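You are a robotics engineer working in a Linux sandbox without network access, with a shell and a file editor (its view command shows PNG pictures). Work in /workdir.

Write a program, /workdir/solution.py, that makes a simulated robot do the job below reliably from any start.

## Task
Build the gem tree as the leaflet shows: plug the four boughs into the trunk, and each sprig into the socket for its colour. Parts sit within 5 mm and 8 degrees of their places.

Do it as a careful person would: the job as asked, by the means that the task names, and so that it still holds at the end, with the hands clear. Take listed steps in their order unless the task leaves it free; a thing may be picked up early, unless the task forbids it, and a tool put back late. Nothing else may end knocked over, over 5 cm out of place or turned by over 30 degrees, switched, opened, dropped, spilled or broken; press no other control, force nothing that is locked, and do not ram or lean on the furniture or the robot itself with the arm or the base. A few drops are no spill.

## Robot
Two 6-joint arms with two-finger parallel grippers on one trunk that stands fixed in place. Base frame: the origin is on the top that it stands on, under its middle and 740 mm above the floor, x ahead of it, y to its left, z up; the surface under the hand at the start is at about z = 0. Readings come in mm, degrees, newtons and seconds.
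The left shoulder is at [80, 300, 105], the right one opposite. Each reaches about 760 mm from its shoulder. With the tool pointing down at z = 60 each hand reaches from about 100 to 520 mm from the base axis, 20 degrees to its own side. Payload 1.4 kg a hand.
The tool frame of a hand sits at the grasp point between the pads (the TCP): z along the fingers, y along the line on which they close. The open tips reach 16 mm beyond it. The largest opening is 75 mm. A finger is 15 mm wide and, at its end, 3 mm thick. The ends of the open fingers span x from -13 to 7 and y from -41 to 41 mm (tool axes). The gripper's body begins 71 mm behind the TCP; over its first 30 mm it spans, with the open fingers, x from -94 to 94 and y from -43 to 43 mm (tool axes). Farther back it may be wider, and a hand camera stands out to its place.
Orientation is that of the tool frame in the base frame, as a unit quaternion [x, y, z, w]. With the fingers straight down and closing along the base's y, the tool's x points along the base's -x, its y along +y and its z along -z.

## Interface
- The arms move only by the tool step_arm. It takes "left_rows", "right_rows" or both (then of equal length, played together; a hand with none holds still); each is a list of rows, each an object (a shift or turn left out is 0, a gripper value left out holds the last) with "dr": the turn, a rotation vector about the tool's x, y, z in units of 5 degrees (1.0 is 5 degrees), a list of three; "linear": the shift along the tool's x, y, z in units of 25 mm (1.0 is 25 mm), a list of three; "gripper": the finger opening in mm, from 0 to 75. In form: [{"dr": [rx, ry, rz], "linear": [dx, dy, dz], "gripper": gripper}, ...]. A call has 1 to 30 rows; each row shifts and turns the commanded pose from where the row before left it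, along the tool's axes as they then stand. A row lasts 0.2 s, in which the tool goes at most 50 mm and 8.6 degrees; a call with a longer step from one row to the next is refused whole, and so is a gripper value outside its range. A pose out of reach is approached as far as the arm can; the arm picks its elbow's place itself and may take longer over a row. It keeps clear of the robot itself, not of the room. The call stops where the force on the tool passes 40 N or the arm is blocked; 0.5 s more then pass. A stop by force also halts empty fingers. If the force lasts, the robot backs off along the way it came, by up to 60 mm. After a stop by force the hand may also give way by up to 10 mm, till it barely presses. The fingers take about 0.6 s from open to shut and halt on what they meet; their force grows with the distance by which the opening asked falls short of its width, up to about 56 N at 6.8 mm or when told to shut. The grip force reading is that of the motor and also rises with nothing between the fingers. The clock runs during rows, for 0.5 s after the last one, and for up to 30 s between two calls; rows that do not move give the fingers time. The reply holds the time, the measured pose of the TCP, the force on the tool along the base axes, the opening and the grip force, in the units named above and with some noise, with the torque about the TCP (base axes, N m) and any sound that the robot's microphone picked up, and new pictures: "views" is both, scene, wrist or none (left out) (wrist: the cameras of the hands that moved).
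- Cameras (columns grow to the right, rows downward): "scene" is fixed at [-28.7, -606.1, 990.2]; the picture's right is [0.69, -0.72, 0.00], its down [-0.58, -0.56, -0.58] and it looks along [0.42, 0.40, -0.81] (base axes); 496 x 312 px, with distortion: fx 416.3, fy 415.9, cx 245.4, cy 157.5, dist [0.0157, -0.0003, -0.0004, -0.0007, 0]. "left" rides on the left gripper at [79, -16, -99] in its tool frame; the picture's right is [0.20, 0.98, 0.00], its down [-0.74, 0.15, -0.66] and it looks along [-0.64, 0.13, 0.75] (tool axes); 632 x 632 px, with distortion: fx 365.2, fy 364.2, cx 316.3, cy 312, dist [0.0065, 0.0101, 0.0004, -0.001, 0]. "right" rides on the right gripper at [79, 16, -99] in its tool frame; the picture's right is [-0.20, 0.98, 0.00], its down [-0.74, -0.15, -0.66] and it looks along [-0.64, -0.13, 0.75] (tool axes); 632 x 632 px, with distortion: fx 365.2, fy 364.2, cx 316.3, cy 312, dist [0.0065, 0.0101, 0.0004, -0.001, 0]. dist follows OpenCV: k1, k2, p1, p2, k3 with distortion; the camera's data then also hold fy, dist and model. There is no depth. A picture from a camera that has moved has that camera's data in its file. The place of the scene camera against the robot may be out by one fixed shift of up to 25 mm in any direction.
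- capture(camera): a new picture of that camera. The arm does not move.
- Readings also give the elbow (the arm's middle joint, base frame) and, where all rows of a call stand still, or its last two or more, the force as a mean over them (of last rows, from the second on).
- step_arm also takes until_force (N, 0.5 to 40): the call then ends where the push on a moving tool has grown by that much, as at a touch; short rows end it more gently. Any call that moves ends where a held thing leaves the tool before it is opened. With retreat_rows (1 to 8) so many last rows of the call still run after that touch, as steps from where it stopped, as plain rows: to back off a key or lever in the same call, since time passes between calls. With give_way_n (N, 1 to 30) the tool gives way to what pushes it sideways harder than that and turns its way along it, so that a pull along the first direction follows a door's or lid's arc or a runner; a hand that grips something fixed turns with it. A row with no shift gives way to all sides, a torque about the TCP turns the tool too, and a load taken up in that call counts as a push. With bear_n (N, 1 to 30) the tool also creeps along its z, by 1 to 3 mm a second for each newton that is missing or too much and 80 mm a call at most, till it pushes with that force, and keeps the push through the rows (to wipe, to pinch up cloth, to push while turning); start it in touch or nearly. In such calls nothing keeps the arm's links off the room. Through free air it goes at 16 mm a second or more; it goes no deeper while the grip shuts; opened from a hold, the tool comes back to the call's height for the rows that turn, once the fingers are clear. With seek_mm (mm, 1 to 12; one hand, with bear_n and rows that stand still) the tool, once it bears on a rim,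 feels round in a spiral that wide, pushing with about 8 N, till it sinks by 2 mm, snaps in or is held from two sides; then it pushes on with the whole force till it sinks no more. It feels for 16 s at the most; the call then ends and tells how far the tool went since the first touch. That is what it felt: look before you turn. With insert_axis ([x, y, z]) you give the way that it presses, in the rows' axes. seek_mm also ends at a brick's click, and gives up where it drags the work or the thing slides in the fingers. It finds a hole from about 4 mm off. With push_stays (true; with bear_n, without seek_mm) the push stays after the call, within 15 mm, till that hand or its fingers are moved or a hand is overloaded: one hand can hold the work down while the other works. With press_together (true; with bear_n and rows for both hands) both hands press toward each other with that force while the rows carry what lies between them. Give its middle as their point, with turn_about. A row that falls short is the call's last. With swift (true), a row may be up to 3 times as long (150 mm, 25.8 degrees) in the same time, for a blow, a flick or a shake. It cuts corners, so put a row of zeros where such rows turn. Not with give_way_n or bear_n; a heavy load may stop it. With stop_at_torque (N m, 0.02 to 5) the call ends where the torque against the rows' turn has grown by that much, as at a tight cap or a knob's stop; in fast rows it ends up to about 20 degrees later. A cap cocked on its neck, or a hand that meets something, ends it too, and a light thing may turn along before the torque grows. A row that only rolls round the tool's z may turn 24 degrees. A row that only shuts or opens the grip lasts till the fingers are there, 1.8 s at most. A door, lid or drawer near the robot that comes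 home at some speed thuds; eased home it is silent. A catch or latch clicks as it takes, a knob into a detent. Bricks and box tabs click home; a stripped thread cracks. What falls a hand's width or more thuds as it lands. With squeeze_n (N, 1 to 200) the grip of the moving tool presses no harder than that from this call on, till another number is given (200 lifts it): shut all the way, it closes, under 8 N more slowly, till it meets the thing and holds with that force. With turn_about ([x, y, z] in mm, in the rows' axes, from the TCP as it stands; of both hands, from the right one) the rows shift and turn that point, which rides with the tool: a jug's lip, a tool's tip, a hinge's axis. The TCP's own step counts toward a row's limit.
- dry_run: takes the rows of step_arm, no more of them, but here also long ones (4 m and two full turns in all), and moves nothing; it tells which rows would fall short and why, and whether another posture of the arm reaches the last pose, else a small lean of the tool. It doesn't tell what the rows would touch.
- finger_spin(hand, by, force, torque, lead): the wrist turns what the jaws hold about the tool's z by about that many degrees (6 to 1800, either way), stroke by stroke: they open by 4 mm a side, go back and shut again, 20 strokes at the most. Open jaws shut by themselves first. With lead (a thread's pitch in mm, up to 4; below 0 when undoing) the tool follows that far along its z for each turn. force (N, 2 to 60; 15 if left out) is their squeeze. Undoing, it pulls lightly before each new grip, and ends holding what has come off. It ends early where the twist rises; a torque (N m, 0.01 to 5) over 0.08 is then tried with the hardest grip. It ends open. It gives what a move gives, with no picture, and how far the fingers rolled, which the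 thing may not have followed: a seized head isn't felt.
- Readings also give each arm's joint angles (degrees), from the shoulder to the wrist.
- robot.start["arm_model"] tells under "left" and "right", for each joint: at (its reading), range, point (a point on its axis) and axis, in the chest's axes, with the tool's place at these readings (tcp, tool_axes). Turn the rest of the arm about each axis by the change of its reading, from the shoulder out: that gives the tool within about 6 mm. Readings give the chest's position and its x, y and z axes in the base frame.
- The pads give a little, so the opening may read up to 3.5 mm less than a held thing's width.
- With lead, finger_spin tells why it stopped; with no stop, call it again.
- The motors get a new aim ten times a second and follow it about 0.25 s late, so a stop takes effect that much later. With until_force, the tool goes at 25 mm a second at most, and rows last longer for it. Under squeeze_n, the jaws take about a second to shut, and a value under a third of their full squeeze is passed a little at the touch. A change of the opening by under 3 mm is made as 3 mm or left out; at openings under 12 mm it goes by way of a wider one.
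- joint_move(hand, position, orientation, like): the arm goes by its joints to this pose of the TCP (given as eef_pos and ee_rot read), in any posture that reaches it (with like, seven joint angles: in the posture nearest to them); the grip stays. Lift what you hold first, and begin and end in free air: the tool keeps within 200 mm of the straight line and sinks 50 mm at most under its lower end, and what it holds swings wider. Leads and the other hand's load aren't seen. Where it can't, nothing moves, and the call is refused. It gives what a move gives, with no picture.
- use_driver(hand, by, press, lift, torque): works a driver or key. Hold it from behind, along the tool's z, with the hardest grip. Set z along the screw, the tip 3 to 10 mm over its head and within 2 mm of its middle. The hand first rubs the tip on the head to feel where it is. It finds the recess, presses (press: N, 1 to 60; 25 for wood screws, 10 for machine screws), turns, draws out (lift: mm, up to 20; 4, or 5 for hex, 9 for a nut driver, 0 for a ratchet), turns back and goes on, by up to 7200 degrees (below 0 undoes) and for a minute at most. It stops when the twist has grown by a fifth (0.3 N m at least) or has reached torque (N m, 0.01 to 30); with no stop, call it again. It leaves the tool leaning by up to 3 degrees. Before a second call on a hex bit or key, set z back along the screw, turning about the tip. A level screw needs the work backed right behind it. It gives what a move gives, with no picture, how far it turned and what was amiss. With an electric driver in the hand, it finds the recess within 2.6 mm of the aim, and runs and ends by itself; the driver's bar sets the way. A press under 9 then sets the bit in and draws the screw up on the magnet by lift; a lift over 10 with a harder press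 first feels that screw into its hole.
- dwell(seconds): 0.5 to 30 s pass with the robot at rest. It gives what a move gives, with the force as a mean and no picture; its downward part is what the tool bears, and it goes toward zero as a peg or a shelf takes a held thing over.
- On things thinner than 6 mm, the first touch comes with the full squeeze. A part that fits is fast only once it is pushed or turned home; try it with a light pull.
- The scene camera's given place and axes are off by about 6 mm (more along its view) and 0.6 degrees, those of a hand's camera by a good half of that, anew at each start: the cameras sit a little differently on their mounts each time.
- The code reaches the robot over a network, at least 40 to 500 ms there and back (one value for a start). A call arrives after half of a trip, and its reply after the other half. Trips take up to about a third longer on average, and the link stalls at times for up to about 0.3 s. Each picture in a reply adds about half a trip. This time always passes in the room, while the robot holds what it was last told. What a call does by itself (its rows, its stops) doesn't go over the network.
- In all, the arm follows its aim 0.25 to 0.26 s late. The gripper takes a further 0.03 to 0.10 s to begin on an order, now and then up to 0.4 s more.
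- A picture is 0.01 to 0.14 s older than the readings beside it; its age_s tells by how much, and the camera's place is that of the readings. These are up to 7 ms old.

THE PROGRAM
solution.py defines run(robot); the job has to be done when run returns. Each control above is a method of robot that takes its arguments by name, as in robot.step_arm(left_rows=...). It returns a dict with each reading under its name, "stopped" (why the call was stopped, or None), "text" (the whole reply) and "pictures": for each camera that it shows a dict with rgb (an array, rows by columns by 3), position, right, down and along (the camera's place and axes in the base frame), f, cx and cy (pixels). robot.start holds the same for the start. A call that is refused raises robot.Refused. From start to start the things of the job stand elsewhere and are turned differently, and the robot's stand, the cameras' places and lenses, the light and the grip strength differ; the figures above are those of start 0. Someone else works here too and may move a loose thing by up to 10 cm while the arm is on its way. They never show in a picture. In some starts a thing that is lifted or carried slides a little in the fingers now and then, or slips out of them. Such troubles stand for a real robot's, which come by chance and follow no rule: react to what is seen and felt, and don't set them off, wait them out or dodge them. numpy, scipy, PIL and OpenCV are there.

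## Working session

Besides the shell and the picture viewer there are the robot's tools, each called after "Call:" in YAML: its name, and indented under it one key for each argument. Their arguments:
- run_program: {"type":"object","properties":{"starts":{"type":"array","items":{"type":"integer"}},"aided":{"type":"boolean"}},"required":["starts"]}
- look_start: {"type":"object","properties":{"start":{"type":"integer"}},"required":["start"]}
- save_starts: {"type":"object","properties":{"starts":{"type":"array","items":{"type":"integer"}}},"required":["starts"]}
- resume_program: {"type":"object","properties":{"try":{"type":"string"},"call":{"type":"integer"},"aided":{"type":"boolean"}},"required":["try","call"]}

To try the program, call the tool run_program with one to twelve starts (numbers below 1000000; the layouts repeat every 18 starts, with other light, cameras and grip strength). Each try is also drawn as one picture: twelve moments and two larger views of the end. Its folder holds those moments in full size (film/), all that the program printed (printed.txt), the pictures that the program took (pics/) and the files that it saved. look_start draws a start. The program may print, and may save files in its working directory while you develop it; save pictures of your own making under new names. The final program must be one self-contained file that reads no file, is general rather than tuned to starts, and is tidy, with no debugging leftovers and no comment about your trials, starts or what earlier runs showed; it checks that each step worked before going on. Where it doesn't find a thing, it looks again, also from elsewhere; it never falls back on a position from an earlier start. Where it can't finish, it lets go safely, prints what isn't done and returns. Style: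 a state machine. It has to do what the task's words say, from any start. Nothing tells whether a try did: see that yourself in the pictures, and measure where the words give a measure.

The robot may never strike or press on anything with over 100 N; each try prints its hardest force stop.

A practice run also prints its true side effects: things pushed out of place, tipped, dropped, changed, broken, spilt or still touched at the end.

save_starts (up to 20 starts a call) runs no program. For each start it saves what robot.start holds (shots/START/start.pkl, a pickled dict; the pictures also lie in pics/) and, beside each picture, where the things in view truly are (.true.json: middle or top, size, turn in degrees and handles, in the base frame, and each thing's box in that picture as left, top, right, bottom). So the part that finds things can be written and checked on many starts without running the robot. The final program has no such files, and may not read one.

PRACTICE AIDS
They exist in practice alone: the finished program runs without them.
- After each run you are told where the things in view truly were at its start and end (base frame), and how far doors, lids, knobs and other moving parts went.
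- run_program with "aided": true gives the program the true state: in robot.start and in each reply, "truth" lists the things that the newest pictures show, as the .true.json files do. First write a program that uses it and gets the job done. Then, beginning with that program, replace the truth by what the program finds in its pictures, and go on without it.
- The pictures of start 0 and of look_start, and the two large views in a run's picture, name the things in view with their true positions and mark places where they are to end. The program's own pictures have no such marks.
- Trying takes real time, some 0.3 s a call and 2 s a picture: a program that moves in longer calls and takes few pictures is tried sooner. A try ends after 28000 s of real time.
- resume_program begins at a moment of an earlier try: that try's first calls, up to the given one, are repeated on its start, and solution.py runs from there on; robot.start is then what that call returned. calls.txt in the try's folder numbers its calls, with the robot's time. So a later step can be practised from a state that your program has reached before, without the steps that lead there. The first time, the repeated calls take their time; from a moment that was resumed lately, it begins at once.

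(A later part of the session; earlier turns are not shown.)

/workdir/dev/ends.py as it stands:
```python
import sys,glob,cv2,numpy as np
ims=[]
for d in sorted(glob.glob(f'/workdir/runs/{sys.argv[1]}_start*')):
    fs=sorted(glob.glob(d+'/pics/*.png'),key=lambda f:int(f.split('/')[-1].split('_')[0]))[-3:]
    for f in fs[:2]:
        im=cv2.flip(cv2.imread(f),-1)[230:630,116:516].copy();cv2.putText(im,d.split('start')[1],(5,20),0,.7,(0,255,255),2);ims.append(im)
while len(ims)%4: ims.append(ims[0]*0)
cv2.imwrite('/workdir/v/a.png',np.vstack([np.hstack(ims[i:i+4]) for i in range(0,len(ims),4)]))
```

View /workdir/v/b.png

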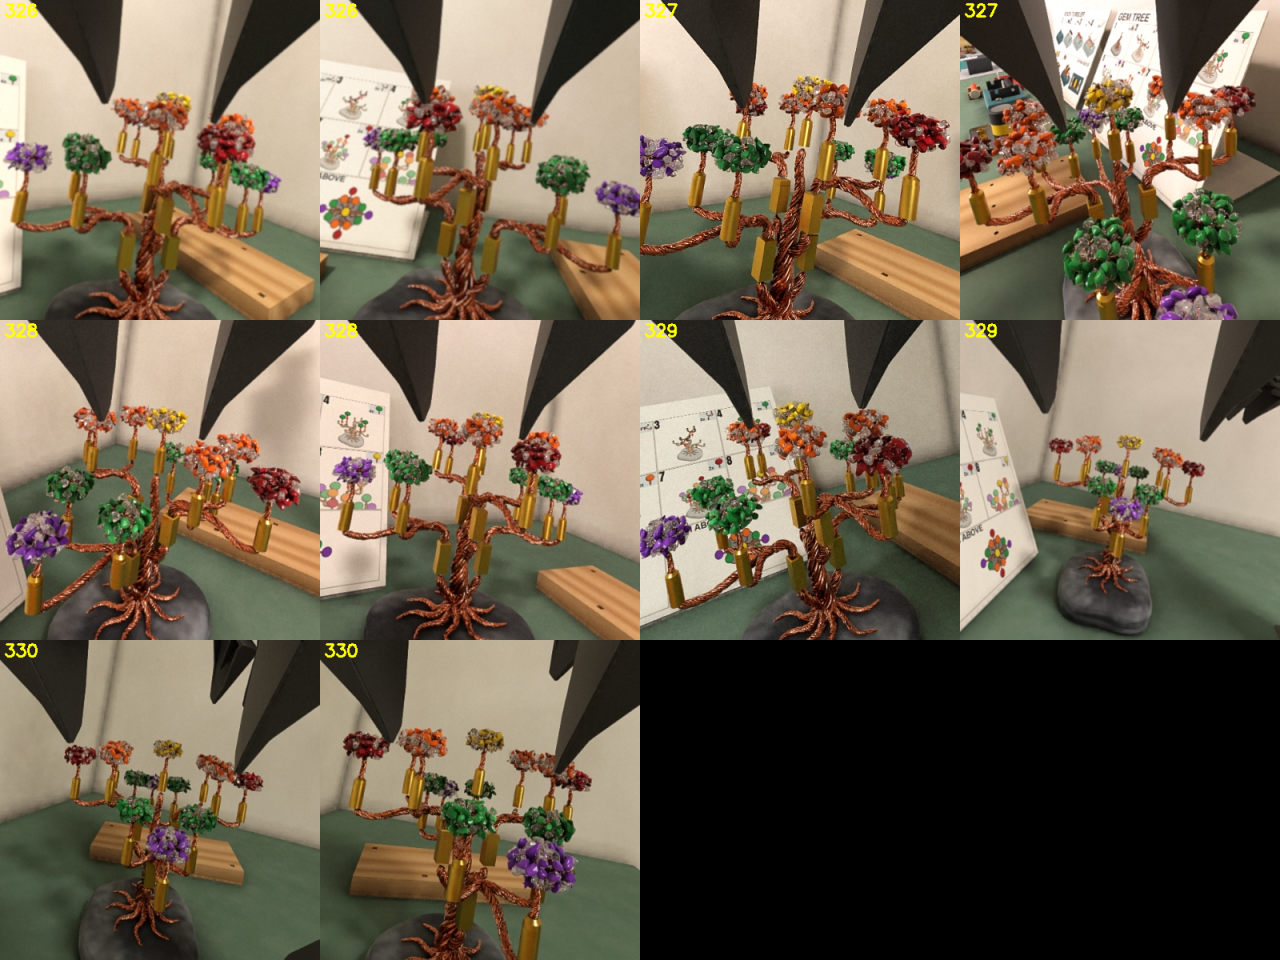

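Call:
run_program:
  starts: [331,332,333,334,335]

```text
start 331: the program ran to its end; ended at 1427 s after 632 calls; force stops 0; side effects: none; picture: runs/031_start331/film.png
truly, at the start (base frame, mm): copper trunk on its stone middle [331.0, -38.0, 100.0], turned -108.0 degrees; long copper bough middle [260.0, -319.0, 36.0], turned -79.0 degrees; long copper bough middle [421.0, -287.0, 36.0], turned -79.0 degrees; short copper bough middle [341.0, -305.0, 37.0], turned 101.0 degrees; short copper bough middle [502.0, -273.0, 37.0], turned 101.0 degrees; yellow citrine sprig middle [361.0, 197.0, 36.0], turned -90.0 degrees; purple amethyst sprig middle [239.0, 198.0, 36.0], turned -90.0 degrees; green aventurine sprig middle [422.0, 196.0, 36.0], turned -90.0 degrees; green aventurine sprig middle [300.0, 137.0, 36.0], turned -90.0 degrees; purple amethyst sprig middle [484.0, 256.0, 36.0], turned -90.0 degrees; green aventurine sprig middle [301.0, 257.0, 36.0], turned -90.0 degrees; green aventurine sprig middle [361.0, 137.0, 36.0], turned -90.0 degrees; red garnet sprig middle [483.0, 196.0, 36.0], turned -90.0 degrees; orange carnelian sprig middle [239.0, 138.0, 36.0], turned -90.0 degrees; orange carnelian sprig middle [423.0, 256.0, 36.0], turned -90.0 degrees; red garnet sprig middle [300.0, 197.0, 36.0], turned -90.0 degrees
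truly, at the end (base frame, mm): copper trunk on its stone middle [331.0, -38.0, 100.0], turned -108.0 degrees; long copper bough middle [352.0, 35.0, 110.0], turned 72.0 degrees; long copper bough middle [307.0, -105.0, 110.0], turned -108.0 degrees; short copper bough middle [391.0, -55.0, 153.0], turned -18.0 degrees; short copper bough middle [268.0, -15.0, 153.0], turned 162.0 degrees; yellow citrine sprig middle [330.0, -35.0, 215.0], turned -109.0 degrees; purple amethyst sprig middle [291.0, -153.0, 146.0], turned -64.0 degrees; green aventurine sprig middle [384.0, 30.0, 157.0], turned -90.0 degrees; green aventurine sprig middle [324.0, 50.0, 157.0], turned -88.0 degrees; purple amethyst sprig middle [368.0, 84.0, 146.0], turned -155.0 degrees; green aventurine sprig middle [336.0, -120.0, 157.0], turned -88.0 degrees; green aventurine sprig middle [275.0, -100.0, 157.0], turned -99.0 degrees; red garnet sprig middle [227.0, -2.0, 191.0], turned -78.0 degrees; orange carnelian sprig middle [380.0, -83.0, 202.0], turned -108.0 degrees; orange carnelian sprig middle [261.0, -45.0, 202.0], turned -167.0 degrees; red garnet sprig middle [432.0, -68.0, 191.0], turned -130.0 degrees
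The gem tree is built.

start 332: the program ran to its end; ended at 1562 s after 660 calls; force stops 0; side effects: none; picture: runs/031_start332/film.png
truly, at the start (base frame, mm): copper trunk on its stone middle [346.0, -29.0, 100.0], turned -59.0 degrees; long copper bough middle [170.0, -256.0, 36.0], turned -88.0 degrees; long copper bough middle [334.0, -250.0, 36.0], turned -88.0 degrees; short copper bough middle [252.0, -255.0, 37.0], turned 92.0 degrees; short copper bough middle [416.0, -249.0, 37.0], turned 92.0 degrees; yellow citrine sprig middle [328.0, 209.0, 36.0], turned -104.0 degrees; purple amethyst sprig middle [210.0, 239.0, 36.0], turned -104.0 degrees; green aventurine sprig middle [387.0, 194.0, 36.0], turned -104.0 degrees; green aventurine sprig middle [254.0, 166.0, 36.0], turned -104.0 degrees; purple amethyst sprig middle [461.0, 237.0, 36.0], turned -104.0 degrees; green aventurine sprig middle [284.0, 282.0, 36.0], turned -104.0 degrees; green aventurine sprig middle [313.0, 151.0, 36.0], turned -104.0 degrees; red garnet sprig middle [446.0, 178.0, 36.0], turned -104.0 degrees; orange carnelian sprig middle [195.0, 181.0, 36.0], turned -104.0 degrees; orange carnelian sprig middle [402.0, 252.0, 36.0], turned -104.0 degrees; red garnet sprig middle [269.0, 224.0, 36.0], turned -104.0 degrees
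truly, at the end (base frame, mm): copper trunk on its stone middle [346.0, -29.0, 100.0], turned -59.0 degrees; long copper bough middle [306.0, 35.0, 110.0], turned 121.0 degrees; long copper bough middle [381.0, -91.0, 110.0], turned -59.0 degrees; short copper bough middle [288.0, -61.0, 153.0], turned -149.0 degrees; short copper bough middle [399.0, 5.0, 153.0], turned 31.0 degrees; yellow citrine sprig middle [343.0, -28.0, 215.0], turned -139.0 degrees; purple amethyst sprig middle [407.0, -135.0, 146.0], turned -70.0 degrees; green aventurine sprig middle [330.0, 56.0, 157.0], turned -89.0 degrees; green aventurine sprig middle [356.0, -112.0, 157.0], turned -120.0 degrees; purple amethyst sprig middle [280.0, 79.0, 146.0], turned 162.0 degrees; green aventurine sprig middle [275.0, 24.0, 157.0], turned 170.0 degrees; green aventurine sprig middle [411.0, -79.0, 157.0], turned -90.0 degrees; red garnet sprig middle [436.0, 27.0, 191.0], turned -148.0 degrees; orange carnelian sprig middle [273.0, -34.0, 202.0], turned -149.0 degrees; orange carnelian sprig middle [305.0, -87.0, 202.0], turned -148.0 degrees; red garnet sprig middle [251.0, -83.0, 191.0], turned -100.0 degrees
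The gem tree is built.

start 333: the program ran to its end; ended at 1658 s after 810 calls; force stops 0; side effects: none; picture: runs/031_start333/film.png
truly, at the start (base frame, mm): copper trunk on its stone middle [401.0, -120.0, 100.0], turned -72.0 degrees; long copper bough middle [265.0, -404.0, 36.0], turned -84.0 degrees; long copper bough middle [428.0, -387.0, 36.0], turned -84.0 degrees; short copper bough middle [347.0, -398.0, 37.0], turned 96.0 degrees; short copper bough middle [510.0, -380.0, 37.0], turned 96.0 degrees; yellow citrine sprig middle [316.0, 163.0, 36.0], turned -116.0 degrees; purple amethyst sprig middle [207.0, 216.0, 36.0], turned -116.0 degrees; green aventurine sprig middle [371.0, 136.0, 36.0], turned -116.0 degrees; green aventurine sprig middle [235.0, 136.0, 36.0], turned -116.0 degrees; purple amethyst sprig middle [452.0, 163.0, 36.0], turned -116.0 degrees; green aventurine sprig middle [288.0, 243.0, 36.0], turned -116.0 degrees; green aventurine sprig middle [290.0, 109.0, 36.0], turned -116.0 degrees; red garnet sprig middle [426.0, 109.0, 36.0], turned -116.0 degrees; orange carnelian sprig middle [180.0, 163.0, 36.0], turned -116.0 degrees; orange carnelian sprig middle [398.0, 189.0, 36.0], turned -116.0 degrees; red garnet sprig middle [262.0, 189.0, 36.0], turned -116.0 degrees
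truly, at the end (base frame, mm): copper trunk on its stone middle [401.0, -120.0, 100.0], turned -72.0 degrees; long copper bough middle [376.0, -48.0, 110.0], turned 108.0 degrees; long copper bough middle [422.0, -187.0, 110.0], turned -72.0 degrees; short copper bough middle [337.0, -138.0, 153.0], turned -162.0 degrees; short copper bough middle [460.0, -98.0, 153.0], turned 18.0 degrees; yellow citrine sprig middle [399.0, -118.0, 215.0], turned -151.0 degrees; purple amethyst sprig middle [438.0, -236.0, 146.0], turned -82.0 degrees; green aventurine sprig middle [344.0, -53.0, 157.0], turned -112.0 degrees; green aventurine sprig middle [454.0, -183.0, 157.0], turned 176.0 degrees; purple amethyst sprig middle [360.0, 0.0, 146.0], turned 150.0 degrees; green aventurine sprig middle [393.0, -203.0, 157.0], turned -140.0 degrees; green aventurine sprig middle [404.0, -33.0, 157.0], turned -57.0 degrees; red garnet sprig middle [501.0, -84.0, 191.0], turned -132.0 degrees; orange carnelian sprig middle [468.0, -128.0, 202.0], turned -174.0 degrees; orange carnelian sprig middle [329.0, -108.0, 202.0], turned -142.0 degrees; red garnet sprig middle [297.0, -152.0, 191.0], turned -148.0 degrees
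push_home: the short bough didn't go home
enter: the short bough stands on the rim
lift: the right arm stopped: stopped in row 3 (right hand): the held thing left the tool; the commanded pose is now the measured one
bring: the left arm stopped: stopped in row 6 (left hand): the held thing left the tool; the commanded pose is now the measured one
grasp: the green sprig isn't there
enter: the red sprig stands on the rim
The gem tree is built.

start 334: the program ran to its end; ended at 1404 s after 670 calls; force stops 0; side effects: none; picture: runs/031_start334/film.png
truly, at the start (base frame, mm): copper trunk on its stone middle [260.0, -390.0, 100.0], turned -70.0 degrees; long copper bough middle [44.0, -687.0, 36.0], turned -81.0 degrees; long copper bough middle [206.0, -661.0, 36.0], turned -81.0 degrees; short copper bough middle [125.0, -676.0, 37.0], turned 99.0 degrees; short copper bough middle [287.0, -650.0, 37.0], turned 99.0 degrees; yellow citrine sprig middle [212.0, -106.0, 36.0], turned -94.0 degrees; purple amethyst sprig middle [90.0, -97.0, 36.0], turned -94.0 degrees; green aventurine sprig middle [272.0, -111.0, 36.0], turned -94.0 degrees; green aventurine sprig middle [146.0, -162.0, 36.0], turned -94.0 degrees; purple amethyst sprig middle [338.0, -55.0, 36.0], turned -94.0 degrees; green aventurine sprig middle [155.0, -42.0, 36.0], turned -94.0 degrees; green aventurine sprig middle [207.0, -166.0, 36.0], turned -94.0 degrees; red garnet sprig middle [333.0, -115.0, 36.0], turned -94.0 degrees; orange carnelian sprig middle [86.0, -157.0, 36.0], turned -94.0 degrees; orange carnelian sprig middle [277.0, -51.0, 36.0], turned -94.0 degrees; red garnet sprig middle [151.0, -102.0, 36.0], turned -94.0 degrees
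truly, at the end (base frame, mm): copper trunk on its stone middle [260.0, -390.0, 100.0], turned -70.0 degrees; long copper bough middle [232.0, -320.0, 110.0], turned 110.0 degrees; long copper bough middle [283.0, -457.0, 110.0], turned -70.0 degrees; short copper bough middle [197.0, -411.0, 153.0], turned -160.0 degrees; short copper bough middle [318.0, -366.0, 153.0], turned 20.0 degrees; yellow citrine sprig middle [257.0, -388.0, 215.0], turned -180.0 degrees; purple amethyst sprig middle [301.0, -505.0, 146.0], turned 61.0 degrees; green aventurine sprig middle [200.0, -326.0, 157.0], turned -149.0 degrees; green aventurine sprig middle [260.0, -303.0, 157.0], turned -59.0 degrees; purple amethyst sprig middle [214.0, -271.0, 146.0], turned -158.0 degrees; green aventurine sprig middle [315.0, -451.0, 157.0], turned -139.0 degrees; green aventurine sprig middle [255.0, -473.0, 157.0], turned -99.0 degrees; red garnet sprig middle [157.0, -426.0, 191.0], turned -161.0 degrees; orange carnelian sprig middle [306.0, -338.0, 202.0], turned -169.0 degrees; orange carnelian sprig middle [327.0, -396.0, 202.0], turned -159.0 degrees; red garnet sprig middle [358.0, -351.0, 191.0], turned -99.0 degrees
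The gem tree is built.

start 335: the program ran to its end; ended at 1368 s after 661 calls; force stops 0; side effects: none; picture: runs/031_start335/film.png
truly, at the start (base frame, mm): copper trunk on its stone middle [339.0, -415.0, 100.0], turned -91.0 degrees; long copper bough middle [165.0, -721.0, 36.0], turned -65.0 degrees; long copper bough middle [313.0, -651.0, 36.0], turned -65.0 degrees; short copper bough middle [240.0, -688.0, 37.0], turned 115.0 degrees; yellow citrine sprig middle [228.0, -125.0, 36.0], turned -71.0 degrees; purple amethyst sprig middle [113.0, -165.0, 36.0], turned -71.0 degrees; green aventurine sprig middle [286.0, -105.0, 36.0], turned -71.0 degrees; green aventurine sprig middle [190.0, -201.0, 36.0], turned -71.0 degrees; purple amethyst sprig middle [324.0, -28.0, 36.0], turned -71.0 degrees; green aventurine sprig middle [151.0, -88.0, 36.0], turned -71.0 degrees; green aventurine sprig middle [248.0, -181.0, 36.0], turned -71.0 degrees; red garnet sprig middle [344.0, -85.0, 36.0], turned -71.0 degrees; orange carnelian sprig middle [132.0, -221.0, 36.0], turned -71.0 degrees; orange carnelian sprig middle [266.0, -48.0, 36.0], turned -71.0 degrees; red garnet sprig middle [171.0, -145.0, 36.0], turned -71.0 degrees; orange carnelian sprig middle [209.0, -68.0, 36.0], turned -71.0 degrees
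truly, at the end (base frame, mm): copper trunk on its stone middle [339.0, -415.0, 100.0], turned -91.0 degrees; long copper bough middle [339.0, -339.0, 110.0], turned 89.0 degrees; long copper bough middle [336.0, -486.0, 110.0], turned -91.0 degrees; short copper bough middle [272.0, -411.0, 153.0], turned 179.0 degrees; short copper bough middle [402.0, -414.0, 153.0], turned -1.0 degrees; yellow citrine sprig middle [337.0, -412.0, 215.0], turned -131.0 degrees; purple amethyst sprig middle [340.0, -288.0, 146.0], turned -31.0 degrees; green aventurine sprig middle [368.0, -492.0, 157.0], turned -160.0 degrees; green aventurine sprig middle [304.0, -491.0, 157.0], turned -72.0 degrees; purple amethyst sprig middle [335.0, -537.0, 146.0], turned 129.0 degrees; green aventurine sprig middle [371.0, -334.0, 157.0], turned -155.0 degrees; green aventurine sprig middle [307.0, -333.0, 157.0], turned -81.0 degrees; red garnet sprig middle [230.0, -411.0, 191.0], turned -121.0 degrees; orange carnelian sprig middle [274.0, -443.0, 202.0], turned -91.0 degrees; orange carnelian sprig middle [400.0, -444.0, 202.0], turned -141.0 degrees; red garnet sprig middle [445.0, -414.0, 191.0], turned -102.0 degrees
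The gem tree is built.
```

```bash
cd /workdir; cmp solution.py runs/031_start335/solution.py && cmp solution.py runs/029_start318/solution.py && echo same; grep -c -E "open\(|pickle|truth|emulated" solution.py; grep -h -o -i -E "thud[^\"]{0,60}|left the tool" runs/0{29,30,31}_start*/calls.txt | sort | uniq -c; grep -l -i -E "thud|left the tool" runs/0{29,30,31}_start*/calls.txt; python3 dev/ends.py 031; python3 -c "
import cv2;i=cv2.imread('/workdir/v/a.png');cv2.imwrite('/workdir/v/b.png',cv2.resize(i,None,fx=.8,fy=.8,interpolation=cv2.INTER_AREA))"
```

```text
same
0
```

View /workdir/v/b.png

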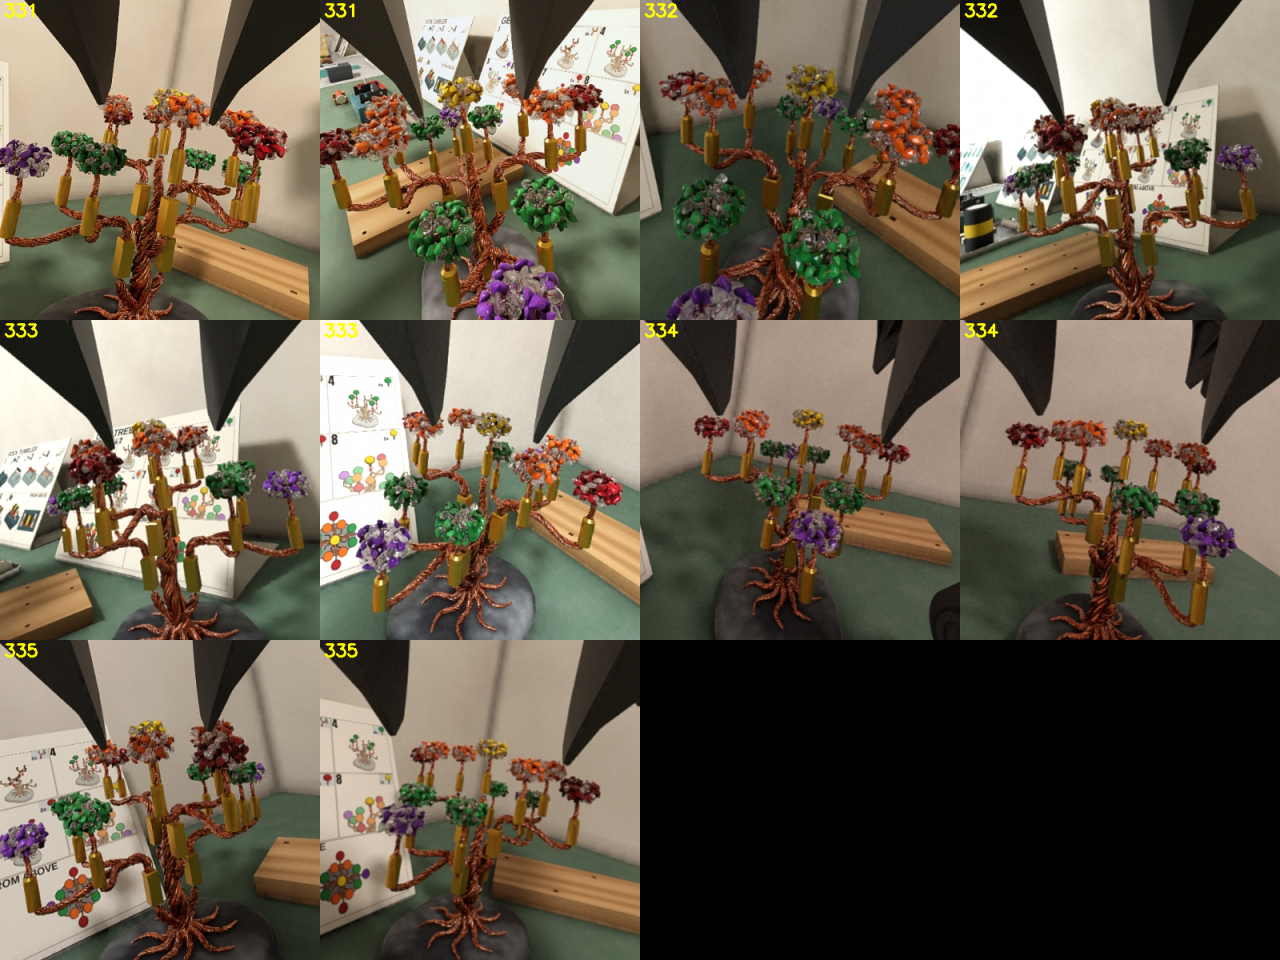

